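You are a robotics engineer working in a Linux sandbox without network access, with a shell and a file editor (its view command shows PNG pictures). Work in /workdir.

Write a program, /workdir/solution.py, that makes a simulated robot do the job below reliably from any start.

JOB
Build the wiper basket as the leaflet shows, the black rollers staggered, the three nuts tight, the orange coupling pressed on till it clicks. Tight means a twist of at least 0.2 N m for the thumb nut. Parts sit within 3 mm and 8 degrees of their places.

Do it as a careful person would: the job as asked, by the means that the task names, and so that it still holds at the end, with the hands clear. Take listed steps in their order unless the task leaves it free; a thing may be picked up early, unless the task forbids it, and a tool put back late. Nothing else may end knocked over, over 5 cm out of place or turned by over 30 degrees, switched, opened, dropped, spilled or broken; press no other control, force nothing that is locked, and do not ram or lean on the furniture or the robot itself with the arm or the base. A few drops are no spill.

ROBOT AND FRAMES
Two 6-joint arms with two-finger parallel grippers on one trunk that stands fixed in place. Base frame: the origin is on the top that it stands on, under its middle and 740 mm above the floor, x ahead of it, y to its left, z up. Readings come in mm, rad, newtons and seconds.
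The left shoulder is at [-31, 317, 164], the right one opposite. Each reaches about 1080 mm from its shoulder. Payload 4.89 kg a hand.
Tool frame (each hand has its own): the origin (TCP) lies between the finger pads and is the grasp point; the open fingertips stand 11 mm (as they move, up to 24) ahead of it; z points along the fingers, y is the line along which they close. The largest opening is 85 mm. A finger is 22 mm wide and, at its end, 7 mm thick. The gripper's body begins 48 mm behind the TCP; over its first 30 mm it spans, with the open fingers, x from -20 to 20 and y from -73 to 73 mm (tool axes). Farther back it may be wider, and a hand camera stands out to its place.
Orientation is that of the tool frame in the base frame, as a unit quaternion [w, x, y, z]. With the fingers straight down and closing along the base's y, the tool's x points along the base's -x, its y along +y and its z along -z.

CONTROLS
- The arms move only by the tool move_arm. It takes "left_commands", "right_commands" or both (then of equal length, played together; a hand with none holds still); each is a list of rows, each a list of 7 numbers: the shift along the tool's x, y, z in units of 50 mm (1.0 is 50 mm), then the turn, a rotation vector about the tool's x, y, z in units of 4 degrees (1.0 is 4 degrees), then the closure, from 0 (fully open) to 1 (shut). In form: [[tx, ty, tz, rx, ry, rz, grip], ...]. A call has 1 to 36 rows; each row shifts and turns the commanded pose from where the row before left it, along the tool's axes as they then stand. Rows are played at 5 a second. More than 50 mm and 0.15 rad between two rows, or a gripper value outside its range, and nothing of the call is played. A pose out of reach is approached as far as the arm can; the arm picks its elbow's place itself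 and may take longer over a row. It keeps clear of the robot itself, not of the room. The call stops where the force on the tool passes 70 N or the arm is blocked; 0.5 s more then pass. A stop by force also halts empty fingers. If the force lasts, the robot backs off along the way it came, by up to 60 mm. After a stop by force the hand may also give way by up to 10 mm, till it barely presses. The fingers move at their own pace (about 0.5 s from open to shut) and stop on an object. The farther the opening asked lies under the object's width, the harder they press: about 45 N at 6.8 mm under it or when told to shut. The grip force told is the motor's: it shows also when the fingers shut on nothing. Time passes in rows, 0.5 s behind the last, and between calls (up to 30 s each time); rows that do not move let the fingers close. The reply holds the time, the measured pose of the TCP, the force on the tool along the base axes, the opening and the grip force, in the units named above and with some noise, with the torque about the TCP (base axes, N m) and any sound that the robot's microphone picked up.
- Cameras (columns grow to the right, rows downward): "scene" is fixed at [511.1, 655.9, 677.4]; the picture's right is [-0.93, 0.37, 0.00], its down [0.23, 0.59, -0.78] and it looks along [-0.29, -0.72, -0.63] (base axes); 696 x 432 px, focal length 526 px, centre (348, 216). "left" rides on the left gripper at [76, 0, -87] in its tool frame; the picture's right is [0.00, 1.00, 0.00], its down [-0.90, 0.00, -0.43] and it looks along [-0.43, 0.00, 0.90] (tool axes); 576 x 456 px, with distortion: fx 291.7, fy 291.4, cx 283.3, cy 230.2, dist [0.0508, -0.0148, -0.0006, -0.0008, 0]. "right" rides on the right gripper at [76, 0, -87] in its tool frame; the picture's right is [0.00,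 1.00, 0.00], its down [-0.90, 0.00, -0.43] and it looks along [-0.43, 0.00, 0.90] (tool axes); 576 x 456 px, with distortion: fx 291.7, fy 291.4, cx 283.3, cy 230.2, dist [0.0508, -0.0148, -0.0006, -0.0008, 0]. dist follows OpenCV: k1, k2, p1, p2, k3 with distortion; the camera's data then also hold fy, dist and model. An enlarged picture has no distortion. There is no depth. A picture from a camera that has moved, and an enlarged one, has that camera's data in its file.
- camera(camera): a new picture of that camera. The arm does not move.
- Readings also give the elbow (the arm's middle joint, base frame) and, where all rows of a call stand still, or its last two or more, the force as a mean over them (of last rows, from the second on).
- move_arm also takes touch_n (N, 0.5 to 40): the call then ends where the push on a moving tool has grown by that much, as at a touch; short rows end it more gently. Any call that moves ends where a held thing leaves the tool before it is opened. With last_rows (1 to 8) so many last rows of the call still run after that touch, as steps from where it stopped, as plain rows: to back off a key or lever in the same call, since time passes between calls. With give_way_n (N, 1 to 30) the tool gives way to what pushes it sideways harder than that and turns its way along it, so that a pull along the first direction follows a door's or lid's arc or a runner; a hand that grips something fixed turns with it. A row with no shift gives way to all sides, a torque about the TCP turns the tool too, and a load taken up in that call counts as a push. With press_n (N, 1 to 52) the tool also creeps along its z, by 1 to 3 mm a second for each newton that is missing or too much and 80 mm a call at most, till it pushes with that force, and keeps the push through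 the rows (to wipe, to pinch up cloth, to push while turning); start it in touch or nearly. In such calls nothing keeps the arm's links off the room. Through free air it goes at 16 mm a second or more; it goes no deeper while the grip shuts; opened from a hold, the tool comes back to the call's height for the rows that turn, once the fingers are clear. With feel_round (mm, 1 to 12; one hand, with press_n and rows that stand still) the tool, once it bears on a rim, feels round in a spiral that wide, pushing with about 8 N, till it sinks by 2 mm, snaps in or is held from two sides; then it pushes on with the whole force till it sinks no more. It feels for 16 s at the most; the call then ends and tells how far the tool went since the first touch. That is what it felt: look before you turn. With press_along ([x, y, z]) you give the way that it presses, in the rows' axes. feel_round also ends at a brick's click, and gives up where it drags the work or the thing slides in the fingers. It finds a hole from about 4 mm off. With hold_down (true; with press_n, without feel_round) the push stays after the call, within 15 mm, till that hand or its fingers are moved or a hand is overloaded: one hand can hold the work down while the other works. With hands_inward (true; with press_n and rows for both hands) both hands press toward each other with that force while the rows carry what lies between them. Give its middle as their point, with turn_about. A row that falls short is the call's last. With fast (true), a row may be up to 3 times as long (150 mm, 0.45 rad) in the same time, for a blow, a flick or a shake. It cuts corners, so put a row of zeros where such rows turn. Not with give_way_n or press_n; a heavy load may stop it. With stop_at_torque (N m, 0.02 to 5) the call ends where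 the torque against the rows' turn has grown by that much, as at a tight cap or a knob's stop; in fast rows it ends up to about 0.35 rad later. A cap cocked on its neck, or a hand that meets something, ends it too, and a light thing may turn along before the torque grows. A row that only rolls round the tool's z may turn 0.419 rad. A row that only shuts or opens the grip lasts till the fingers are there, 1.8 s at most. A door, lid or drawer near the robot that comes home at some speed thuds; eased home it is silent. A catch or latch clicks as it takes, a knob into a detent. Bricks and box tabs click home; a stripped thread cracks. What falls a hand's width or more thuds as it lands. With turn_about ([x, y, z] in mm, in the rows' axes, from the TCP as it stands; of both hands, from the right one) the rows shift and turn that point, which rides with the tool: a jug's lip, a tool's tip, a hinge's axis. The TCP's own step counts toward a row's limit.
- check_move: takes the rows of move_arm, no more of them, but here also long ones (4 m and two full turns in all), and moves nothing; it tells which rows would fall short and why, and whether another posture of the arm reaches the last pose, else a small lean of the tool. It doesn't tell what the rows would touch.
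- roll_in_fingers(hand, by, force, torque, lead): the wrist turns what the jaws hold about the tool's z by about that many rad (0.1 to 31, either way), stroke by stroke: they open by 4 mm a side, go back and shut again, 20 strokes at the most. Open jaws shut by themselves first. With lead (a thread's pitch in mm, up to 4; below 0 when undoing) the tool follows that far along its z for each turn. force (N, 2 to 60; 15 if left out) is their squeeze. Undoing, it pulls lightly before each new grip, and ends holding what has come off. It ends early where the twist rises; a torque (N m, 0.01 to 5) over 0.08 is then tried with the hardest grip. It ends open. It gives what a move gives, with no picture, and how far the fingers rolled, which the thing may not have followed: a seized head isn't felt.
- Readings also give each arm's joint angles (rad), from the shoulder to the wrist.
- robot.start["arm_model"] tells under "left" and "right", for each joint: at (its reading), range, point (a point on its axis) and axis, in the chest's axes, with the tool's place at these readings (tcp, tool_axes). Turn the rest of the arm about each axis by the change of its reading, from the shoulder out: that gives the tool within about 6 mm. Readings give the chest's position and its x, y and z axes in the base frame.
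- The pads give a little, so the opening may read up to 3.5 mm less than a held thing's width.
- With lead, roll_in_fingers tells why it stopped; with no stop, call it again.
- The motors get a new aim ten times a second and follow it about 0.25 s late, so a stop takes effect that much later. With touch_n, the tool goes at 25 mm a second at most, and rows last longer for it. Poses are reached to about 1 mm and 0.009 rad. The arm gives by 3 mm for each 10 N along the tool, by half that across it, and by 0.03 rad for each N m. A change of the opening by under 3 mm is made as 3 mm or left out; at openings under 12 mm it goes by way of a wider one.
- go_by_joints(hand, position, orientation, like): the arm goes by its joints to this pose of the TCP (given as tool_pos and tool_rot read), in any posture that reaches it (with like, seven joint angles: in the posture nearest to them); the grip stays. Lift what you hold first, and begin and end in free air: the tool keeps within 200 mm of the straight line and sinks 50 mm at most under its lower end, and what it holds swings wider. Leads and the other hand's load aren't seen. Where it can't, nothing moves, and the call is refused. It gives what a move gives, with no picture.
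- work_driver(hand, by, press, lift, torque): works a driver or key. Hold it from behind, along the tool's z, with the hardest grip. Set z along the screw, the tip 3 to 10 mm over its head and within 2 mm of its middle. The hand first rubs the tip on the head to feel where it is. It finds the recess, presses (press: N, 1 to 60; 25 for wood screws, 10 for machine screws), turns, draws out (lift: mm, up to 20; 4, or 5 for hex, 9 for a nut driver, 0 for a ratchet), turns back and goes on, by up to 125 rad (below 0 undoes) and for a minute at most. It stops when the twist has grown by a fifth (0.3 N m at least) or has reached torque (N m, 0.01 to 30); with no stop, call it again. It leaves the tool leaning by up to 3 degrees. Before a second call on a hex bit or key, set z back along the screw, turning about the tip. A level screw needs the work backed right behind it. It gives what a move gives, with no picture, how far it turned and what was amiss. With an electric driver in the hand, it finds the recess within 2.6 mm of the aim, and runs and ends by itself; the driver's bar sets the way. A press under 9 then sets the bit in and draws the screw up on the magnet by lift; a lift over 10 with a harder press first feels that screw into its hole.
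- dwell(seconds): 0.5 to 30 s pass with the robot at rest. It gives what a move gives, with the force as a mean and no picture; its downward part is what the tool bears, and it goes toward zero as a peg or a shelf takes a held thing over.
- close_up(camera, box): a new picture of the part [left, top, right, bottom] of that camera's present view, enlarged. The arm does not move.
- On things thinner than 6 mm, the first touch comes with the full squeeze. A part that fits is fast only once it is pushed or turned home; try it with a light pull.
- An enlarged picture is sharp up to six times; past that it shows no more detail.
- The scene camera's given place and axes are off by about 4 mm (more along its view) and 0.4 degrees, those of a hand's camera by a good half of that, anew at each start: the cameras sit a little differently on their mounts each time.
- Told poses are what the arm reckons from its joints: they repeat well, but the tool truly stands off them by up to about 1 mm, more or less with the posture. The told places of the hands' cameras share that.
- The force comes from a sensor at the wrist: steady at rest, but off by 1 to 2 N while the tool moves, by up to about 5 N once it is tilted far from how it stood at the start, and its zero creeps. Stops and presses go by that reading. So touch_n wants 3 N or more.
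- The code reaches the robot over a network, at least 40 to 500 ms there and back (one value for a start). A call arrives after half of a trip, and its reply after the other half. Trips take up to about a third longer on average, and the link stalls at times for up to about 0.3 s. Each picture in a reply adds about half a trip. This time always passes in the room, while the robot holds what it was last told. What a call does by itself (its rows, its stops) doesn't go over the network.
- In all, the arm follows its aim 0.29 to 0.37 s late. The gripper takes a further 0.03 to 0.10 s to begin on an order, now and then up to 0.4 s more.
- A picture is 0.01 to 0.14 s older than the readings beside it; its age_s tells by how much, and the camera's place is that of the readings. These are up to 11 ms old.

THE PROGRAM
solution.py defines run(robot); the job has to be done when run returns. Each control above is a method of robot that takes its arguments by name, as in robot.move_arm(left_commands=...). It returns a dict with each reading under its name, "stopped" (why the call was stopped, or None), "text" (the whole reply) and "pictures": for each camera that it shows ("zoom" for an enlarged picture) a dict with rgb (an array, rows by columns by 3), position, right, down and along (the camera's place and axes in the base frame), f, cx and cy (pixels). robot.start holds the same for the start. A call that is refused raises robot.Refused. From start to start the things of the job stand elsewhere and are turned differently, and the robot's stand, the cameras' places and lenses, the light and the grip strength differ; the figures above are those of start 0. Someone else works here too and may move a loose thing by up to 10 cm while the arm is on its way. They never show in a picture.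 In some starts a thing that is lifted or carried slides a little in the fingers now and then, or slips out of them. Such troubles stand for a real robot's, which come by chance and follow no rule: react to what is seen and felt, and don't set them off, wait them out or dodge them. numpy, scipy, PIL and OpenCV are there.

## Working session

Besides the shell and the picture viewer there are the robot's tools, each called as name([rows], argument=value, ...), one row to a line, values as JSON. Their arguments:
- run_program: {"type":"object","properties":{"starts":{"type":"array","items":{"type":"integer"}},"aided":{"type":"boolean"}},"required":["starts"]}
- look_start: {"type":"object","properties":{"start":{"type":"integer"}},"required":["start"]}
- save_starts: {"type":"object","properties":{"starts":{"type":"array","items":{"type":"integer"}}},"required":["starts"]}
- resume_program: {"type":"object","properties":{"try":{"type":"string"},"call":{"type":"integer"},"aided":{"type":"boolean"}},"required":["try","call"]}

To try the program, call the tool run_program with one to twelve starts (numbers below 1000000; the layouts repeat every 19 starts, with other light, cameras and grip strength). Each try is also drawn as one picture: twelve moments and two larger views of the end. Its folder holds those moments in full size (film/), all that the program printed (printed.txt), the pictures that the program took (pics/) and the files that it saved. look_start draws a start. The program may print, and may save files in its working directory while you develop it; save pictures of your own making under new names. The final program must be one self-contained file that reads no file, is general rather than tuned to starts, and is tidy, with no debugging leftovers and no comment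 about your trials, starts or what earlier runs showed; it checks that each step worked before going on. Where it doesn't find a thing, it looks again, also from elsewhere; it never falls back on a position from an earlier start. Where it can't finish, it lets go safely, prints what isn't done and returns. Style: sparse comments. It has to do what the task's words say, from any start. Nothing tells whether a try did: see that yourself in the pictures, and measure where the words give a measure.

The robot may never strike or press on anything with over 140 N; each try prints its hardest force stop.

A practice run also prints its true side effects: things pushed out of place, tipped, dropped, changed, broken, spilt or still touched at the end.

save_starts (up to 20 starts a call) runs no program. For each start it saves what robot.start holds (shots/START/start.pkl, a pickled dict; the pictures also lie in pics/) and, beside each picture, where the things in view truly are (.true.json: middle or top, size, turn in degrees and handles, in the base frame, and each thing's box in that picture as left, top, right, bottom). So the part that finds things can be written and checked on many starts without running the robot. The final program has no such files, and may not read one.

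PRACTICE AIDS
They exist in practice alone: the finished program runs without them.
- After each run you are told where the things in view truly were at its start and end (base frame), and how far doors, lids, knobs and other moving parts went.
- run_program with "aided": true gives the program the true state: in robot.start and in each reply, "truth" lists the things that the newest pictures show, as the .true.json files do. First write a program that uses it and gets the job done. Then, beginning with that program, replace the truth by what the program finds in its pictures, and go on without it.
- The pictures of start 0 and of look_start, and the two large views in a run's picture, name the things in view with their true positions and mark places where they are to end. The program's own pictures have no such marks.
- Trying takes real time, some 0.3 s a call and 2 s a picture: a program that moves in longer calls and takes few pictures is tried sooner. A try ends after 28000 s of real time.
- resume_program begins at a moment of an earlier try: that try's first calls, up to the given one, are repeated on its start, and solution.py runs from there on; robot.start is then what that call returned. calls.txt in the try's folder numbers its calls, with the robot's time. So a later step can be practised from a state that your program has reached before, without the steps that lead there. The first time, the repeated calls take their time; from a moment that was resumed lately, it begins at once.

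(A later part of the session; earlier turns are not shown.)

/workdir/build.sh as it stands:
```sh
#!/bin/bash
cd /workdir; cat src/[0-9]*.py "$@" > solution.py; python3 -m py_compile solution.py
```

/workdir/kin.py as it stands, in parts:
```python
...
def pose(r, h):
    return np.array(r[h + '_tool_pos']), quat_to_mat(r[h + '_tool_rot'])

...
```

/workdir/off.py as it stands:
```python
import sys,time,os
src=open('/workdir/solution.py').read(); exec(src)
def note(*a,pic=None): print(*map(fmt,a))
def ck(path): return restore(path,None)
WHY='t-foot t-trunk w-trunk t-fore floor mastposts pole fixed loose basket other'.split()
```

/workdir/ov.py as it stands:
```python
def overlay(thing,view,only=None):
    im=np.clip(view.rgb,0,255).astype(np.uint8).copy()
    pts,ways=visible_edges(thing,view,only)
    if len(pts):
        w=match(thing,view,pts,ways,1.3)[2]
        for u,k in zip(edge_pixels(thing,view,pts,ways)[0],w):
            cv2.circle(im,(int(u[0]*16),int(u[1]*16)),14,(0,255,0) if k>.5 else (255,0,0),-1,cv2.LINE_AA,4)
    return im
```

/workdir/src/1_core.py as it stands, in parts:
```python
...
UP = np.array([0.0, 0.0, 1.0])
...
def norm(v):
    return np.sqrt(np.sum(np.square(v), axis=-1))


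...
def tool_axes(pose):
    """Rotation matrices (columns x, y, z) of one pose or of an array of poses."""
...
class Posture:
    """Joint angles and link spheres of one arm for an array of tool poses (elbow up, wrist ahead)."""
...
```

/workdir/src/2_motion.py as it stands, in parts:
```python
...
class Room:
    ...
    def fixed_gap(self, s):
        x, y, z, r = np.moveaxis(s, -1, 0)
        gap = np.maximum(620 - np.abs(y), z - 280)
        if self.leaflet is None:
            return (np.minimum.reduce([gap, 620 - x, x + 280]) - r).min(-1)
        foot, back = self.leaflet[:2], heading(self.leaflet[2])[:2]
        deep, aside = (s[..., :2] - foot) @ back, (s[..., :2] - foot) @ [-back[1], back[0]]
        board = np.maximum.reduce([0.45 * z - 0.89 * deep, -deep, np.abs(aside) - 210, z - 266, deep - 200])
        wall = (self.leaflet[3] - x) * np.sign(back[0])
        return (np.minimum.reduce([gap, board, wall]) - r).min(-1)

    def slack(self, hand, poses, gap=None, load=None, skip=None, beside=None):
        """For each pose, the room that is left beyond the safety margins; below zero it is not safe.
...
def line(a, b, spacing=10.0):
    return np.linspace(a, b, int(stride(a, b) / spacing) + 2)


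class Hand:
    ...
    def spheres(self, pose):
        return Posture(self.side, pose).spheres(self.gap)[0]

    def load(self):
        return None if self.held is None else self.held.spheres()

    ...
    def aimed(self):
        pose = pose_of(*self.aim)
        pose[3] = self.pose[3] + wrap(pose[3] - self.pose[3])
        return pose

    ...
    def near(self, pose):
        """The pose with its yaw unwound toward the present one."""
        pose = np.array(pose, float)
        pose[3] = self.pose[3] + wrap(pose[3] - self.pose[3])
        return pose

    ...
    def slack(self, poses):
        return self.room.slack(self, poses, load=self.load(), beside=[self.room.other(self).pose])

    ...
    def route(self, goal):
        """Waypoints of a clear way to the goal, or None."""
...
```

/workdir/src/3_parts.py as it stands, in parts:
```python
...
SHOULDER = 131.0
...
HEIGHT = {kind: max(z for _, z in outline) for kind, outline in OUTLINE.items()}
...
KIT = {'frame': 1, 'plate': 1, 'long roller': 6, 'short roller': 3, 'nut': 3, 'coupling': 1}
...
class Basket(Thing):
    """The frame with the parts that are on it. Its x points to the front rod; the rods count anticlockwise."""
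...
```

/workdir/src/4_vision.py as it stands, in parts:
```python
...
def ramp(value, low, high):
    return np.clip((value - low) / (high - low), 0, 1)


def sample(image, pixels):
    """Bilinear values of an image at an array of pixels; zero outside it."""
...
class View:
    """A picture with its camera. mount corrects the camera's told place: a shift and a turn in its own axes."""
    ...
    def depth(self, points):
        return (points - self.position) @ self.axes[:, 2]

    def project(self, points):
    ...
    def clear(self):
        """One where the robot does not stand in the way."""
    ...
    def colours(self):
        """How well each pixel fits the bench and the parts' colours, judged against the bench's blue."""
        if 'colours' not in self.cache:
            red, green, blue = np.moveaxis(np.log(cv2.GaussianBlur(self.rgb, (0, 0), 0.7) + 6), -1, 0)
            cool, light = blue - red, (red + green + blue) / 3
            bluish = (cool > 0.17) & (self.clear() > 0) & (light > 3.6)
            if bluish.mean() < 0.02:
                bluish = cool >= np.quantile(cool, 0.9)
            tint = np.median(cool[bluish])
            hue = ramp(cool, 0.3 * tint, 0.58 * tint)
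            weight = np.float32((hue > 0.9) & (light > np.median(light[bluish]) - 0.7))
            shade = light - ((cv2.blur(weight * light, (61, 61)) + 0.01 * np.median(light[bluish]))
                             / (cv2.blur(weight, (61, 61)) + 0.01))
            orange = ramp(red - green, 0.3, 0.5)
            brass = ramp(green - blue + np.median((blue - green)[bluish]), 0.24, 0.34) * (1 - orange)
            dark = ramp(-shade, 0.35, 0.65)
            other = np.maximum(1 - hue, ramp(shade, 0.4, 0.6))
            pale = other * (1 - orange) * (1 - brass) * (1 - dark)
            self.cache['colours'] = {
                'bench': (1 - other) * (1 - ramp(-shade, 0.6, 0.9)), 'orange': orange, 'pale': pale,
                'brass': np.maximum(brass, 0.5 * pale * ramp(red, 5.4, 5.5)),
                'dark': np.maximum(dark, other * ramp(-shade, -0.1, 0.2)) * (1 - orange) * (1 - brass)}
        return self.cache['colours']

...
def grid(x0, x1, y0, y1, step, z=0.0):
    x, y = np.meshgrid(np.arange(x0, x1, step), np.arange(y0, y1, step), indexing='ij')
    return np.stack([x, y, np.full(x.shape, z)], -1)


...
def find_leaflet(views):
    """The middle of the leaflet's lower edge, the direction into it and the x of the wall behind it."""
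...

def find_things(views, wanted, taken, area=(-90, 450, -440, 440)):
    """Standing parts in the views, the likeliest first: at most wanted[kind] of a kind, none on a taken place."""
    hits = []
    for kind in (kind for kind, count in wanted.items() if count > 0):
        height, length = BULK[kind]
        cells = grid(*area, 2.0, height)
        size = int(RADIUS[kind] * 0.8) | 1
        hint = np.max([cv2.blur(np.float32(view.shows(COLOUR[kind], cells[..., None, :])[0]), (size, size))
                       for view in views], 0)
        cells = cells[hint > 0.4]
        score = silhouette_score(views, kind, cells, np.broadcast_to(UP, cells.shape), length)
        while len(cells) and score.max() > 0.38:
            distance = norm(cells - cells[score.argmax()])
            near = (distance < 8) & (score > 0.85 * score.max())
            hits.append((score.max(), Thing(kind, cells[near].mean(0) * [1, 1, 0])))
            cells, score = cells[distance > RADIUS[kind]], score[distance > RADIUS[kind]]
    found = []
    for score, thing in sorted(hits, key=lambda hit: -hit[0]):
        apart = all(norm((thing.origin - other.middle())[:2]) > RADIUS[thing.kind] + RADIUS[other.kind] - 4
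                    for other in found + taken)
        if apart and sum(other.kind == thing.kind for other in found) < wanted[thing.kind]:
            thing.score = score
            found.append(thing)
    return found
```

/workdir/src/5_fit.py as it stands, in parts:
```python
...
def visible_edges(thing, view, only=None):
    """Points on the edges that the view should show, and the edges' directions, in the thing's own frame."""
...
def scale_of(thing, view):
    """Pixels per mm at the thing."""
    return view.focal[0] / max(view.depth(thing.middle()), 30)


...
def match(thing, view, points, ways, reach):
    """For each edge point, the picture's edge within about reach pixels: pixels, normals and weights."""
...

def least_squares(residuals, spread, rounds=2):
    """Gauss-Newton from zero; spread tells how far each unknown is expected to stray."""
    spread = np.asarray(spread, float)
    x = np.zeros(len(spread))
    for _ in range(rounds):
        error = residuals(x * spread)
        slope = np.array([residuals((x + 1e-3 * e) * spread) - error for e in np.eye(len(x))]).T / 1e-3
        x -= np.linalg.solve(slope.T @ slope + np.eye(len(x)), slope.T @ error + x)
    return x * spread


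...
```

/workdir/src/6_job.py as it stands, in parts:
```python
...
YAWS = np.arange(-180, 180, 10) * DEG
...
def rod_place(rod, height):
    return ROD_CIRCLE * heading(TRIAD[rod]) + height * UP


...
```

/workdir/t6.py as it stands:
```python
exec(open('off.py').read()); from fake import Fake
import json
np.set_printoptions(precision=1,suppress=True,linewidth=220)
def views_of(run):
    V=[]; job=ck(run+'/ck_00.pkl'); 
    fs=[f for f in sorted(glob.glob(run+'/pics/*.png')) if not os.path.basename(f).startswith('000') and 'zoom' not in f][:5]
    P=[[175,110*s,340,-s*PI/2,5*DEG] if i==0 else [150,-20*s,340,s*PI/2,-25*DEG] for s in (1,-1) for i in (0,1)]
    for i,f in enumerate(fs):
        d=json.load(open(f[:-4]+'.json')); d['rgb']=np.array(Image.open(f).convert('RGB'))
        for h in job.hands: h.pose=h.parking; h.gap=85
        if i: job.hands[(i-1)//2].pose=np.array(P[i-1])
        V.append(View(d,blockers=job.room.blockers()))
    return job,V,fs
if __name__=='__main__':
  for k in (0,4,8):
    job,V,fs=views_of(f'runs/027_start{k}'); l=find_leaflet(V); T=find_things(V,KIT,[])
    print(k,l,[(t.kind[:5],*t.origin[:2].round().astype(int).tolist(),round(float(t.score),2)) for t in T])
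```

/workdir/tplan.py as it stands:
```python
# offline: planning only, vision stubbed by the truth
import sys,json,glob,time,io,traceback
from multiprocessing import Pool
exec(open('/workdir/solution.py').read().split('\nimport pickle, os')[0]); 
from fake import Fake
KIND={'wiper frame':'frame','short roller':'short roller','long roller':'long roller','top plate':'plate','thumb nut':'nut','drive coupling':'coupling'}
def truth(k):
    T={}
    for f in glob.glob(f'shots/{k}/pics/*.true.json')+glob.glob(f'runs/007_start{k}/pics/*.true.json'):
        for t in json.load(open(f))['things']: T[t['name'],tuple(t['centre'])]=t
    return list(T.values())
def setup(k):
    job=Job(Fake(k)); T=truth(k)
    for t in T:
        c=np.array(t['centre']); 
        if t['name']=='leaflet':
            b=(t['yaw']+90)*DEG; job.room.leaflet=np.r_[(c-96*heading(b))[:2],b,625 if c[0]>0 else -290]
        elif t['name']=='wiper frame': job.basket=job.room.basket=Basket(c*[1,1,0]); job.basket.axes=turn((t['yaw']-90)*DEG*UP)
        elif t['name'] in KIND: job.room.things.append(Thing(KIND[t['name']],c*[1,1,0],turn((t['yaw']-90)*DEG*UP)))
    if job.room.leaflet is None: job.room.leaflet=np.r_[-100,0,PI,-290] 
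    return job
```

```bash
cd /workdir && cat > t8.py <<'E'
exec(open('t6.py').read().split("if __name__")[0])
for k,name in ((0,'right'),(4,'left')):
    job,V,fs=views_of(f'runs/027_start{k}'); job.room.leaflet=find_leaflet(V); T=find_things(V,KIT,[])
    job.room.things=[t for t in T if t.kind!='frame']; job.basket=job.room.basket=Basket([t for t in T if t.kind=='frame'][0].origin)
    for h in job.hands: h.pose=h.parking.copy(); h.aim=(h.pose[:3],tool_axes(h.pose))
    h=[h for h in job.hands if h.name==name][0]
    poses=np.array([[*job.basket.origin[:2],185,yaw,0] for yaw in YAWS]); s=job.room.slack(h,poses); print(k,s.round().astype(int)); print([WHY[i][:4] for i in np.array(job.room.why).argmin(0)][::3]); print(Posture(h.side,poses).roll[::3])
    p=poses[s>6]
    if len(p):
        p=p[np.argsort(Posture(h.side,p).roll)]; p=p[np.round(np.linspace(0.08,0.92,4)*(len(p)-1)).astype(int)]
        for q in p: print(q,h.route(q) is not None, h.slack(h.pose))
E
python3 t8.py
```

```text
0 [ -9  -9  -9  -9  -9  -9  -9  -9  -9  -9  -9  -9  -9  -9  -9  -9  -9  -9  -9  -9  -9  -9  -9 -99 -99 -99  -9  -9  -9  -9  -9  -9  -9  -9  -9  -9]
['fixe', 'fixe', 'fixe', 'fixe', 'fixe', 'fixe', 'fixe', 'fixe', 'fixe', 'fixe', 'fixe', 'fixe']
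[ 1.   0.5 -0.  -0.5 -1.  -1.6 -2.1 -2.6  3.1  2.6  2.1  1.6]
4 [ 20  20  20  20  20  20  20  20  20  20  20 -99 -99 -99  20  20  20  20  20  20  20  20  20  20  20  20  20  20  20  20  20  20  20  20  20  20]
['fixe', 'fixe', 'fixe', 'fixe', 'fixe', 'fixe', 'fixe', 'fixe', 'fixe', 'fixe', 'fixe', 'fixe']
[ 1.   1.6  2.1  2.6  3.1 -2.6 -2.1 -1.6 -1.1 -0.5 -0.   0.5]
[140.4  21.  185.   -0.2   0. ] False 39.31746475849394
[140.4  21.  185.    1.4   0. ] False 39.31746475849394
[140.4  21.  185.    2.8   0. ] False 39.31746475849394
[140.4  21.  185.   -1.9   0. ] False 39.31746475849394
```

```bash
cd /workdir && python3 - <<'E'
s=open('src/2_motion.py').read()
s=s.replace('''        board = np.maximum.reduce([0.45 * z - 0.89 * deep, -deep, np.abs(aside) - 210, z - 266, deep - 200])
''','''        face, edge = np.maximum.reduce([0.45 * z - 0.89 * deep, -deep, z - 266, deep - 200]), np.abs(aside) - 210
        board = np.hypot(np.maximum(face, 0), np.maximum(edge, 0))
''')
open('src/2_motion.py','w').write(s)
E
./build.sh dev.py; cat >> t8.py <<'E'
for z in (330,185):
  P=np.concatenate([line(h.aimed(),h.near(np.r_[q[:2],z,q[3:]]),40)]); print(h.slack(P),[WHY[i][:4] for i in np.array(job.room.why).argmin(0)])
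  S=Posture(h.side,P).spheres(85); g=job.room.fixed_gap(S[:,:,None,:]); print(g.argmin(1), S[np.arange(len(P)),g.argmin(1)][::3])
E
python3 t8.py | cut -c1-200
```

```text
0 [ -2  -2  -2  -2  -2  -2  -2  -2  -2  -2  -2  -2  -2  -2  -2  -2  -2  -2  -2  -2  -2  -2  -2 -99 -99 -99  -2  -2  -2  -2  -2  -2  -2  -2  -2  -2]
['fixe', 'fixe', 'fixe', 'fixe', 'fixe', 'fixe', 'fixe', 'fixe', 'fixe', 'fixe', 'fixe', 'fixe']
[ 1.   0.5 -0.  -0.5 -1.  -1.6 -2.1 -2.6  3.1  2.6  2.1  1.6]
4 [ 29  28  27  27  27  28  29  28  27  27  27 -99 -99 -99  27  27  27  28  29  28  27  27  27  28  29  28  27  27  27  28  29  28  27  27  27  28]
['bask', 'bask', 'bask', 'bask', 'bask', 'bask', 'bask', 'bask', 'bask', 'bask', 'bask', 'bask']
[ 1.   1.6  2.1  2.6  3.1 -2.6 -2.1 -1.6 -1.1 -0.5 -0.   0.5]
[140.4  21.  185.   -0.2   0. ] True 39.31746475849394
[140.4  21.  185.    1.4   0. ] True 39.31746475849394
[140.4  21.  185.    2.8   0. ] True 39.31746475849394
[140.4  21.  185.   -1.9   0. ] True 39.31746475849394
[ 39.3  20.6  -6.6 -26.3 -32.8 -37.6 -36.7 -22.8  -1.1  23.9  38.6  40.8  44.9] ['pole', 'fixe', 'fixe', 'fixe', 'fixe', 'fixe', 'fixe', 'fixe', 'fixe', 'fixe', 'fixe', 'fixe', 'fixe']
[21 21 21 21 21 18 18 18 18 18  7  7  7] [[-155.7  239.   482.4   64. ]
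 [-232.3  333.8  460.3   64. ]
 [-242.7  368.7  488.7   64. ]
 [-182.1  456.3  537.8   64. ]
 [ -69.1  343.6  164.    68. ]]
[ 39.3  18.5 -11.2 -33.4 -41.7 -47.1 -44.8 -27.8  -1.6  28.5  38.6  40.4  27.5] ['pole', 'fixe', 'fixe', 'fixe', 'fixe', 'fixe', 'fixe', 'fixe', 'fixe', 'fixe', 'fixe', 'bask', 'bask']
[21 21 21 21 21 18 18 18 18 18  7  7  7] [[-155.7  239.   482.4   64. ]
 [-239.4  331.9  452.6   64. ]
 [-250.8  371.3  481.3   64. ]
 [-177.5  452.   541.2   64. ]
 [ -69.1  343.6  164.    68. ]]
```

```bash
cd /workdir && python3 - <<'E'
s=open('src/4_vision.py').read()
a=s.index("            bluish = (cool > 0.17)"); b=s.index("            weight = np.float32(")
s=s[:a]+'''            spots = grid(80, 340, -350, 350, 4.0).reshape(-1, 3)
            pixels = self.project(spots)
            pixels = pixels[(sample(self.clear(), pixels) > 0.99) & (self.depth(spots) > 1)]
            tint = np.quantile(sample(cool, pixels), 0.6) if len(pixels) > 50 else np.quantile(cool, 0.8)
            bluish = (np.abs(cool - tint) < 0.07) & (self.clear() > 0)
            hue = ramp(cool - tint, -0.24, -0.14)
'''+s[b:]
s=s.replace("orange = ramp(red - green, 0.3, 0.5)","orange = ramp(red - green - np.median((red - green)[bluish]), 0.47, 0.67)")
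s=s.replace("area=(-90, 450, -440, 440)","area=(-130, 460, -500, 500)")
open('src/4_vision.py','w').write(s)
s=open('src/5_fit.py').read()
s=s.replace('''def least_squares(''','''def share_shown(basket, view, kind, place):
    """How much of the upper edges of a part on the basket the view bears out."""
    points, ways = visible_edges(basket, view, lambda k, p: k == kind and norm(p - place) < 0.1)
    upper = points[:, 2] > place[2] + 4
    if upper.sum() < 10:
        return 0.0
    return float(match(basket, view, points[upper], ways[upper], 0.6 * scale_of(basket, view))[2].mean())


def least_squares(''')
open('src/5_fit.py','w').write(s)
E
./build.sh dev.py; cat > t9.py <<'E'
exec(open('t6.py').read().split("if __name__")[0])
exec(open('tplan.py').read().split("from fake import Fake")[1].split("def setup")[0])
import re
for run in sorted(glob.glob('runs/027_start*')+glob.glob('runs/013_start*')):
    k=int(run.split('start')[1]); job,V,fs=views_of(run); l=find_leaflet(V); T=find_things(V,KIT,[])
    tr=[(KIND[t['name']],np.array(t['centre'][:2])) for t in truth(k) if t['name'] in KIND]
    err=[min([norm(t.origin[:2]-c) for t in T if t.kind==kind]+[99]) for kind,c in tr]
    print(run[5:],len(T),f'worst {max(err):.1f} minscore {min(t.score for t in T):.2f}',l)
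P,A={}, {}
order=[('short roller' if rod==layer else 'long roller',rod) for layer in range(3) for rod in range(3)]
for f in sorted(glob.glob('runs/027_start*/ov_*.pkl')+glob.glob('runs/013_start*/ov_*.pkl')+glob.glob('runs/025*/ov_*.pkl')):
    v,kind,o,ax,fitted=pickle.load(open(f,'rb'))
    if kind!='frame' or v['load']: continue
    view=View.__new__(View); view.__dict__=v; view.rgb=np.float32(view.rgb); b=Basket(o); b.axes=ax; b.fitted=list(fitted)
    if fitted: P.setdefault(fitted[-1][0],[]).append(share_shown(b,view,*fitted[-1]))
    n=len(fitted)
    if n<9:
        kd,rod=order[n]; p=rod_place(rod,14); p[2]+=sum(HEIGHT[k] for k,q in fitted if norm((q-p)[:2])<1)
    elif n==9: kd,p='plate',SHOULDER*UP
    else: kd,p='nut',rod_place(2,136)
    b.fitted.append((kd,p)); A.setdefault(kd,[]).append(share_shown(b,view,kd,p))
np.set_printoptions(precision=2)
for k in P: print(k,'present',np.sort(P[k])[:6],len(P[k]),'absent',np.sort(A.get(k,[]))[-6:])
E
python3 t9.py
```

```text
Traceback (most recent call last):
  File "/workdir/t9.py", line 5, in <module>
    k=int(run.split('start')[1]); job,V,fs=views_of(run); l=find_leaflet(V); T=find_things(V,KIT,[])
                                           ~~~~~~~~^^^^^
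  File "<string>", line 10, in views_of
AttributeError: 'Hand' object has no attribute 'parking'
```

```bash
cd /workdir && ls && wc -l src/*.py dev.py
```

```text
__pycache__
build.sh
dev.py
dv.py
exp.py
fake.py
kin.py
m1.py
m2.py
mast.py
mast2.py
mont.py
off.py
ortho.py
ov.py
pics
resume.txt
runs
sheet.py
shots
solution.py
src
start0
t.py
t1.py
t2.py
t3.py
t4.py
t5.py
t6.py
t7.py
t8.py
t9.py
tcal.py
tdim.py
tmp.png
tparts.py
tplan.py
tring.py
tsurvey.py
view
  174 src/1_core.py
  305 src/2_motion.py
  115 src/3_parts.py
  207 src/4_vision.py
  178 src/5_fit.py
  479 src/6_job.py
   51 dev.py
 1509 total
```

```bash
cd /workdir && cat src/1_core.py src/2_motion.py
```

```text
"""Builds the wiper basket: nine rollers, top plate, three thumb nuts, drive coupling.

Lengths are in mm, angles in rad. A tool pose is (x, y, z, yaw, tilt): the jaws close along a level
line, the hand camera stands toward the azimuth yaw, and tilt leans the wrist toward the camera.
"""
import cv2
import numpy as np
from scipy.spatial.transform import Rotation

PI = np.pi
DEG = PI / 180
UP = np.array([0.0, 0.0, 1.0])
SIDE = {'left': 1, 'right': -1}
FULL_GAP = 85.0
CAMERA_AT = np.array([76.0, 0.0, -87.0])


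class Trouble(Exception):
    """A step did not work."""


class NoWay(Trouble):
    """A hand cannot get to where it is needed."""


# ---------------------------------------------------------------- geometry

def wrap(angle, period=2 * PI):
    return (angle + period / 2) % period - period / 2


def norm(v):
    return np.sqrt(np.sum(np.square(v), axis=-1))


def dot(a, b):
    return np.sum(a * b, axis=-1)


def unit(v):
    return v / np.maximum(norm(v), 1e-9)[..., None]


def heading(angle):
    angle = np.asarray(angle, float)
    return np.stack([np.cos(angle), np.sin(angle), 0 * angle], -1)


def turn(rotvec):
    return Rotation.from_rotvec(rotvec).as_matrix()


def tool_axes(pose):
    """Rotation matrices (columns x, y, z) of one pose or of an array of poses."""
    pose = np.asarray(pose, float)
    out, tilt = heading(pose[..., 3]), pose[..., 4, None]
    x = out * np.cos(tilt) - UP * np.sin(tilt)
    z = -out * np.sin(tilt) - UP * np.cos(tilt)
    return np.stack([x, np.cross(z, x), z], -1)


def pose_of(position, axes):
    yaw = np.arctan2(axes[0, 1], -axes[1, 1])
    return np.r_[position, yaw, np.arctan2(-axes[2, 0], -axes[2, 2])]


def shifted(pose, shift):
    return np.asarray(pose, float) + np.r_[shift, 0, 0]


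def backed_off(poses, distance):
    poses = np.array(poses, float)
    poses[..., :3] -= np.asarray(distance)[..., None] * tool_axes(poses)[..., 2]
    return poses


def tip_reach(gap):
    """How far the fingertips stand ahead of the TCP."""
    return np.sqrt(57.1 ** 2 - (gap / 2 - 5.1) ** 2) - 32.4


def chain(a, b, radius, count):
    """Spheres (x, y, z, r) along the line from a to b."""
    share = np.linspace(0, 1, count)[:, None]
    centres = np.asarray(a)[..., None, :] * (1 - share) + np.asarray(b)[..., None, :] * share
    return np.concatenate([centres, np.full(centres.shape[:-1] + (1,), radius)], -1)


def hand_spheres(gap):
    """The gripper and its camera as spheres in the tool frame."""
    y, z = gap / 2, tip_reach(gap)
    half = [(0, y + 24, z - 46, 12), (0, y / 2 + 42, z - 66, 13), (0, 58, z - 86, 15), (0, 18, -80, 24)]
    for x in (-1, 1):
        half += [(6.5 * x, y + 4, z - 5, 5.5), (5 * x, y + 7, z - 15, 8), (5 * x, y + 7, z - 29, 8),
                 (9 * x, y + 9, z - 44, 10), (10 * x, y / 2 + 11, z / 2 - 54, 10), (9 * x, 9, -60, 12)]
    half = np.array(half, float)
    rest = [(0, 0, -112, 41), (0, 0, -150, 42), (0, 0, -195, 42), (-41, 0, -86, 20), (-41, 0, -105, 20),
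            (81, 0, -98, 20), (55, 0, -112, 13)]
    return np.concatenate([half, half * [1, -1, 1, 1], rest])


class Posture:
    """Joint angles and link spheres of one arm for an array of tool poses (elbow up, wrist ahead)."""

    def __init__(self, side, poses):
        poses = np.atleast_2d(poses)
        self.tcp, self.axes = poses[:, :3], tool_axes(poses)
        x, z = self.axes[..., 0], self.axes[..., 2]
        base = np.array([60.0, 420.0 * side, 164.0])
        wrist3 = self.tcp - 242 * z
        span = norm((wrist3 - base)[:, :2])
        swing = np.arctan2(*(wrist3 - base)[:, 1::-1].T) + side * np.arcsin(134 / np.maximum(span, 135))
        ahead = heading(swing)
        inward = side * np.cross(ahead, UP)

        def leaning(angle):
            return np.sin(angle)[:, None] * ahead + np.cos(angle)[:, None] * UP

        link = leaning(wrap(np.arctan2(dot(z, ahead), z[:, 2]) - PI) + PI / 2)
        wrist2 = wrist3 - 100 * link
        out, rise = dot(wrist2 - base, ahead), wrist2[:, 2] - base[2]
        bend = np.arccos(np.clip((out ** 2 + rise ** 2 - 425 ** 2 - 392 ** 2) / (2 * 425 * 392), -1, 1))
        lift = np.arctan2(out, rise) - np.arctan2(392 * np.sin(bend), 425 + 392 * np.cos(bend))
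        self.roll = -side * np.arctan2(dot(np.cross(-link, x), z), dot(-link, x))
        self.bend = bend
        self.ok = ((span > 160) & (bend > 0.3) & (bend < 2.73) & (lift > -1.5) & (np.abs(wrap(swing)) < 2.8)
                   & (np.abs(self.roll) < 2.95) & (np.abs(dot(z, inward)) < 0.93))
        shoulder = base + 138 * inward
        elbow = shoulder + 425 * leaning(lift)
        foot = np.broadcast_to(base, shoulder.shape)
        self.trunk = np.concatenate([chain(foot - 150 * UP, foot - 110 * UP, 76, 2),
                                     chain(foot - 70 * UP, foot + 10 * UP, 66, 3),
                                     chain(foot + 50 * inward, shoulder + 12 * inward, 68, 3),
                                     chain(shoulder, elbow, 56, 11)[:, 1:]], 1)
        self.forearm = np.concatenate([chain(elbow, elbow - 131 * inward, 64, 4),
                                       chain(elbow - 131 * inward, wrist2 - 127 * inward, 44, 11)[:, 1:]], 1)
        self.wrist = np.concatenate([chain(wrist2 - 145 * inward, wrist2, 46, 4),
                                     chain(wrist2 - 20 * link, wrist3, 46, 4),
                                     chain(wrist3 - 20 * z, wrist3, 46, 2)], 1)

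    def carry(self, spheres):
        """Spheres of the tool frame, in the base frame."""
        centres = self.tcp[:, None] + np.einsum('nij,kj->nki', self.axes, spheres[:, :3])
        radii = np.broadcast_to(spheres[:, 3:], centres.shape[:-1] + (1,))
        return np.concatenate([centres, radii], -1)

    def spheres(self, gap):
        return np.concatenate([self.trunk, self.forearm, self.wrist, self.carry(hand_spheres(gap))], 1)


def gap_between(a, b):
    """Least gap between two sets of spheres, for each pose."""
    squared = (np.sum(a[..., :3] ** 2, -1)[..., :, None] + np.sum(b[..., :3] ** 2, -1)[..., None, :]
               - 2 * a[..., :3] @ np.swapaxes(b[..., :3], -1, -2))
    return (np.sqrt(np.maximum(squared, 0)) - a[..., :, None, 3] - b[..., None, :, 3]).min((-1, -2))


def gap_to_posts(spheres, posts):
    """Least gap between spheres and upright cylinders (x, y, radius, bottom, top), for each pose."""
    if not len(posts) or not len(spheres):
        return np.full(len(spheres), np.inf)
    s, p = spheres[..., None, :], np.asarray(posts, float)
    across = np.hypot(s[..., 0] - p[:, 0], s[..., 1] - p[:, 1]) - p[:, 2]
    along = np.maximum(s[..., 2] - p[:, 4], p[:, 3] - s[..., 2])
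    gap = np.hypot(np.maximum(across, 0), np.maximum(along, 0)) + np.minimum(np.maximum(across, along), 0)
    return (gap - s[..., 3]).min((-1, -2))


MAST_POSTS = [(0, 0, 51, 0, 50), (0, 0, 44, 50, 90), (-80, 0, 37, 86, 122), (-35, 0, 30, 86, 106),
              (10, 0, 30, 86, 106), (40, 0, 30, 86, 106), (62, 12, 17, 86, 106), (62, -12, 17, 86, 106)]
MAST_POLE = chain([0, 0, 105.0], [-155, 0, 810.0], 22, 30)
MAST_SPHERES = np.concatenate([MAST_POLE] + [
    chain([x, y, low + 0.5 * min(r, (high - low) / 2)], [x, y, high - 0.8 * min(r, (high - low) / 2)], r, 2)
    for x, y, r, low, high in MAST_POSTS])


# ---------------------------------------------------------------- motion

SPARE = 10


class Room:
    """What the arms have to keep clear of."""

    def __init__(self):
        self.hands = []
        self.things = []
        self.basket = None
        self.leaflet = None

    def other(self, hand):
        return next(other for other in self.hands if other is not hand)

    def blockers(self):
        return np.concatenate([hand.spheres(hand.pose) for hand in self.hands] + [MAST_SPHERES])

    def fixed_gap(self, s):
        x, y, z, r = np.moveaxis(s, -1, 0)
        gap = np.maximum(620 - np.abs(y), z - 280)
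        if self.leaflet is None:
            return (np.minimum.reduce([gap, 620 - x, x + 280]) - r).min(-1)
        foot, back = self.leaflet[:2], heading(self.leaflet[2])[:2]
        deep, aside = (s[..., :2] - foot) @ back, (s[..., :2] - foot) @ [-back[1], back[0]]
        face, edge = np.maximum.reduce([0.45 * z - 0.89 * deep, -deep, z - 266, deep - 200]), np.abs(aside) - 210
        board = np.hypot(np.maximum(face, 0), np.maximum(edge, 0))
        wall = (self.leaflet[3] - x) * np.sign(back[0])
        return (np.minimum.reduce([gap, board, wall]) - r).min(-1)

    def slack(self, hand, poses, gap=None, load=None, skip=None, beside=None):
        """For each pose, the room that is left beyond the safety margins; below zero it is not safe.

        beside holds the poses of the other hand, which otherwise counts as parked.
        """
        shape, poses = np.shape(poses)[:-1], np.reshape(poses, (-1, 5))
        arm = Posture(hand.side, poses)
        tool = arm.carry(hand_spheres(hand.gap if gap is None else gap))
        floor = (tool[..., 2] - tool[..., 3]).min(-1) - (270 if self.leaflet is None else 0)
        own = [gap_between(tool, arm.trunk[:, :2]) - 10, gap_between(tool, arm.trunk[:, 2:]) - 21,
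               gap_between(arm.wrist, arm.trunk) - 28, gap_between(tool, arm.forearm) - 20]
        if load is not None:
            tool = np.concatenate([tool, arm.carry(load)], 1)
            own.append(gap_between(arm.carry(load), arm.trunk) - 4)
        whole = np.concatenate([tool, arm.wrist, arm.forearm, arm.trunk[:, 5:]], 1)
        loose = [post for thing in self.things if thing is not skip for post in thing.posts()]
        gaps = own + [3 * floor, gap_to_posts(tool, MAST_POSTS) - 6, gap_between(whole, MAST_POLE) - 12,
                      self.fixed_gap(whole) - 10, gap_to_posts(tool, loose) - 4]
        if self.basket is not None and skip is not self.basket:
            gaps.append(gap_to_posts(tool, self.basket.posts()) - 2)
        self.why = gaps
        slack, other = np.where(arm.ok, np.min(gaps, 0), -99.0), self.other(hand)
        for pose in [other.parking] if beside is None else beside:
            fair = slack > -20
            slack[fair] = np.minimum(slack[fair], gap_between(whole[fair], other.spheres(pose)) - 10)
        return slack.reshape(shape)


def stride(a, b):
    """The length of a step between two poses, with turns counted at the camera's radius."""
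    return max(norm(b[:3] - a[:3]), 150 * np.hypot(b[3] - a[3], 1.5 * (b[4] - a[4])))


def line(a, b, spacing=10.0):
    return np.linspace(a, b, int(stride(a, b) / spacing) + 2)


class Hand:
    def __init__(self, robot, name, room):
        self.robot, self.name, self.room, self.side = robot, name, room, SIDE[name]
        self.asked_gap = FULL_GAP
        self.parking = np.array([300, 440 * self.side, 330, PI, 0])
        self.held = None
        self.mount = np.zeros(6)
        self.note(robot.start)
        self.aim = (self.position, self.axes)
        self.lens = robot.start['pictures'][name]
        self.eye_axes = self.axes.T @ View(self.lens).axes
        room.hands.append(self)

    def note(self, reply):
        self.reply = reply
        w, x, y, z = reply[self.name + '_tool_rot']
        self.position = np.array(reply[self.name + '_tool_pos'], float)
        self.axes = Rotation.from_quat([x, y, z, w]).as_matrix()
        self.pose = pose_of(self.position, self.axes)
        self.gap = float(np.clip(reply[self.name + '_finger_gap'], 0, FULL_GAP))
        self.force = np.array(reply.get(self.name + '_mean force', reply[self.name + '_contact_force']), float)
        self.torque = np.array(reply[self.name + '_wrist_torque'], float)

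    def call(self, control, **arguments):
        """Runs a control that leaves the tool where it likes."""
        self.note(getattr(self.robot, control)(**arguments))
        self.rebase()
        return self.reply

    def rebase(self):
        """Takes the readings for the commanded pose, but keeps a commanded lean that they bear out."""
        axes = tool_axes(np.r_[self.pose[:4], pose_of(*self.aim)[4]])
        self.aim = (self.position, axes if norm(axes - self.axes).max() < 0.012 else self.axes)

    def spheres(self, pose):
        return Posture(self.side, pose).spheres(self.gap)[0]

    def load(self):
        return None if self.held is None else self.held.spheres()

    def row(self, shift=(0, 0, 0), spin=(0, 0, 0), gap=None):
        closure = 1 - (self.asked_gap if gap is None else gap) / FULL_GAP
        return [float(value) for value in np.r_[np.divide(shift, 50), np.divide(spin, 4 * DEG), closure]]

    def rows(self, poses):
        rows, (position, axes) = [], self.aim
        for pose in poses:
            ahead = tool_axes(pose)
            spin = Rotation.from_matrix(axes.T @ ahead).as_rotvec()
            rows.append(self.row(axes.T @ (pose[:3] - position), spin))
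            position, axes = pose[:3], ahead
        return rows

    def play(self, poses, **options):
        """Plays one row for each pose; tells why the call stopped, if it did."""
        self.note(self.robot.move_arm(**{self.name + '_commands': self.rows(poses)}, **options))
        self.aim = (poses[-1][:3].copy(), tool_axes(poses[-1]))
        off = norm(self.aim[0] - self.position) + 100 * norm(self.aim[1] - self.axes).max()
        if self.reply['stopped'] or 'press_n' in options or off > 3:
            self.rebase()
        return self.reply['stopped']

    def aimed(self):
        pose = pose_of(*self.aim)
        pose[3] = self.pose[3] + wrap(pose[3] - self.pose[3])
        return pose

    def follow(self, waypoints, pace=None, **options):
        """Goes straight from one waypoint to the next, easing in and out."""
        pace = pace or (36.0 if self.held is None else 26.0)
        calls, last = [[]], self.aimed()
        for goal in waypoints:
            need = max(norm(goal[:3] - last[:3]) / pace, np.hypot(*(goal - last)[3:]) / 0.135)
            pieces = int(need / 30) + 1
            for start, end in zip(*(lambda p: (p[:-1], p[1:]))(np.linspace(last, goal, pieces + 1))):
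                count = int(np.ceil(need / pieces)) + (2 if need > 0.3 else 1)
                ramp = np.minimum(np.minimum(np.arange(1, count + 1), np.arange(count, 0, -1)), 3)
                if ramp.max() * need / pieces > ramp.sum():
                    ramp = np.r_[ramp[:count // 2], ramp.max(), ramp[count // 2:]]
                if len(calls[-1]) + len(ramp) > 35:
                    calls.append([])
                calls[-1] += list(start + np.outer(np.cumsum(ramp) / ramp.sum(), end - start))
            last = goal
        for poses in calls:
            stopped = self.play(poses + poses[-1:], **options)
            if stopped:
                return stopped
            if norm(poses[-1][:3] - self.position) > 6 or abs(wrap(poses[-1][3] - self.pose[3])) > 0.06:
                return 'fell short'
        return None

    def near(self, pose):
        """The pose with its yaw unwound toward the present one."""
        pose = np.array(pose, float)
        pose[3] = self.pose[3] + wrap(pose[3] - self.pose[3])
        return pose

    def straight(self, pose, **options):
        return self.follow([self.near(pose)], **options)

    def line_up(self, pose):
        """Goes straight to a pose in free air and takes out the offset that the readings still show."""
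        self.go([self.near(pose)])
        for _ in range(4):
            error = self.position - pose[:3]
            error[np.abs(error) < [0.6, 0.6, 0.9]] = 0
            if not error.any():
                break
            self.aim = (self.aim[0] + error, self.aim[1])
            self.play([pose] * 2)

    def set_gap(self, gap):
        self.asked_gap = float(np.clip(gap, 0, FULL_GAP))
        self.note(self.robot.move_arm(**{self.name + '_commands': [self.row()] * 2}))

    def twist(self, turns, **options):
        """Rolls the upright tool on the spot; each turn is (yaw to reach, angle per row, gap)."""
        rows, yaw = [], self.aimed()[3]
        for goal, step, gap in turns:
            angle, yaw, self.asked_gap = wrap(yaw - goal), goal, gap
            count = max(int(np.ceil(abs(angle) / step)), 1)
            rows += [self.row(spin=[0, 0, angle / count * (abs(angle) > 1e-6)])] * count
        place = self.aim[0]
        self.call('move_arm', **{self.name + '_commands': rows}, **options)
        if 'press_n' not in options and norm(place - self.position) < 3:
            self.aim = (place, self.aim[1])
        return self.reply['stopped']

    def slack(self, poses):
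        return self.room.slack(self, poses, load=self.load(), beside=[self.room.other(self).pose])

    def passable(self, waypoints):
        """Whether the way has room to spare; near its ends it may be as narrow as they are."""
        poses = np.concatenate([line(a, b) for a, b in zip(waypoints, waypoints[1:])])
        arm = Posture(self.side, poses)
        if np.abs(np.diff(arm.roll)).max() > 1:
            return False
        slack = self.slack(poses)
        way = np.r_[0, np.cumsum([stride(a, b) for a, b in zip(poses, poses[1:])])]
        ends = np.minimum(slack[0] - 1.5 + 0.15 * np.maximum(way - 60, 0),
                          max(slack[-1], 0) - 1.5 + 0.15 * np.maximum(way[-1] - way - 60, 0))
        return bool(np.all(slack >= np.minimum(SPARE, ends)))

    def route(self, goal):
        """Waypoints of a clear way to the goal, or None."""
        start, goal = self.aimed(), self.near(goal)
        other = goal - [0, 0, 0, np.copysign(2 * PI, goal[3] - start[3]), 0]
        rolls = Posture(self.side, line(start, goal, 30)).roll
        ends = [goal, other] if np.abs(np.diff(rolls)).max() < 1 else [other, goal]
        low = max(start[2], goal[2])
        for end in ends:
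            for z in [low] + [z for z in (110, 160, 215, 270, 330) if z > low + 15]:
                way = [start] + [shifted(pose, (z - pose[2]) * UP) for pose in (start, end)] + [end]
                if self.passable(way):
                    return self.shortened(way)
        return self.detour(start, ends)

    def shortened(self, way):
        """The waypoints after the first that cannot be skipped."""
        if len(way) == 1:
            return []
        i = next((i for i in range(len(way) - 1, 1, -1) if self.passable([way[0], way[i]])), 1)
        return [way[i]] + self.shortened(way[i:])

    def detour(self, start, ends):
        """Grows trees of clear ways from the start and from the ends until they meet."""
        chance = np.random.default_rng(0)
        trees = [[[start]], [[end] for end in ends]]
        lower = np.minimum(np.min([start] + ends, 0), [150, 0, 0, 99, 0]) - [60, 60, 0, 0.5, 0.2]
        upper = np.maximum(np.max([start] + ends, 0), [300, 0, 340, -99, 0]) + [60, 60, 0, 0.5, 0.2]
        lower[2] = 110
        for i in range(500):
            target = chance.uniform(lower, upper)
            way = min(trees[i % 2], key=lambda way: stride(way[-1], target))
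            step = way[-1] + (target - way[-1]) * min(1, chance.uniform(40, 160) / stride(way[-1], target))
            if i < 12:
                step = backed_off(way[-1], chance.uniform(30, 100))
            if self.slack(step) > SPARE and self.passable([way[-1], step][::1 - 2 * (i % 2)]):
                trees[i % 2].append(way + [step])
                rest = min(trees[1 - i % 2], key=lambda way: stride(way[-1], step))
                way = (way + [step] + rest[::-1])[::1 - 2 * (i % 2)]
                if self.passable(way):
                    return self.shortened(way)
        return None

    def travel(self, goal):
        way = self.route(goal)
        if way is None:
            raise NoWay(f'the {self.name} hand has no clear way')
        self.go(way)

    def travel_to_best(self, poses, slack, cost=0):
        """Goes to the cheapest of the safe poses that can be got to; gives its index."""
        cost = self.effort(poses, slack) + cost
        for i in [i for i in np.argsort(cost) if slack[i] > 0][:30]:
            way = self.route(poses[i])
            if way is not None:
                self.go(way)
                return i
        raise NoWay(f'the {self.name} hand has no clear way')

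    def effort(self, poses, slack):
        return (2.5 * np.maximum(14 - slack, 0) + 4 * np.abs(wrap(poses[:, 3] - self.pose[3]))
                + 30 * np.maximum(np.abs(Posture(self.side, poses).roll) - 2.5, 0))

    def park(self):
        if stride(self.pose, self.near(self.parking)) > 5:
            self.travel(self.parking)

    def go(self, way):
        stopped = self.follow(way)
        if stopped:
            raise Trouble(f'the {self.name} hand was stopped: {stopped}')

    def sight(self, position, axes):
        """The view, without a picture, that the camera would have from this place of the tool."""
        ways = dict(zip(('right', 'down', 'along'), (axes @ self.eye_axes).T))
        return View({**self.lens, **ways, 'position': position + axes @ CAMERA_AT})

    def look(self, points=None):
        """A new picture from the hand's camera, enlarged to the points if there are any."""
        if points is None:
            picture = self.robot.camera(camera=self.name)['pictures'][self.name]
        else:
            size = np.array(self.lens['rgb'].shape[1::-1])
            pixels = np.clip(self.sight(self.position, self.axes).project(points), 0, size)
            half = size / 2 * np.clip(((np.ptp(pixels, axis=0) + 16) / size).max(), 1 / 5, 1)
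            middle = np.clip((pixels.min(0) + pixels.max(0)) / 2, half, size - half)
            box = [int(edge) for edge in np.round(np.r_[middle - half, middle + half])]
            picture = self.robot.close_up(camera=self.name, box=box)['pictures']['zoom']
        view = View(picture, self.mount, self.room.blockers())
        view.fingers = (self.position, self.axes, self.gap)
        view.load = self.held and self.held.moved(self.position, self.axes)
        return view
```

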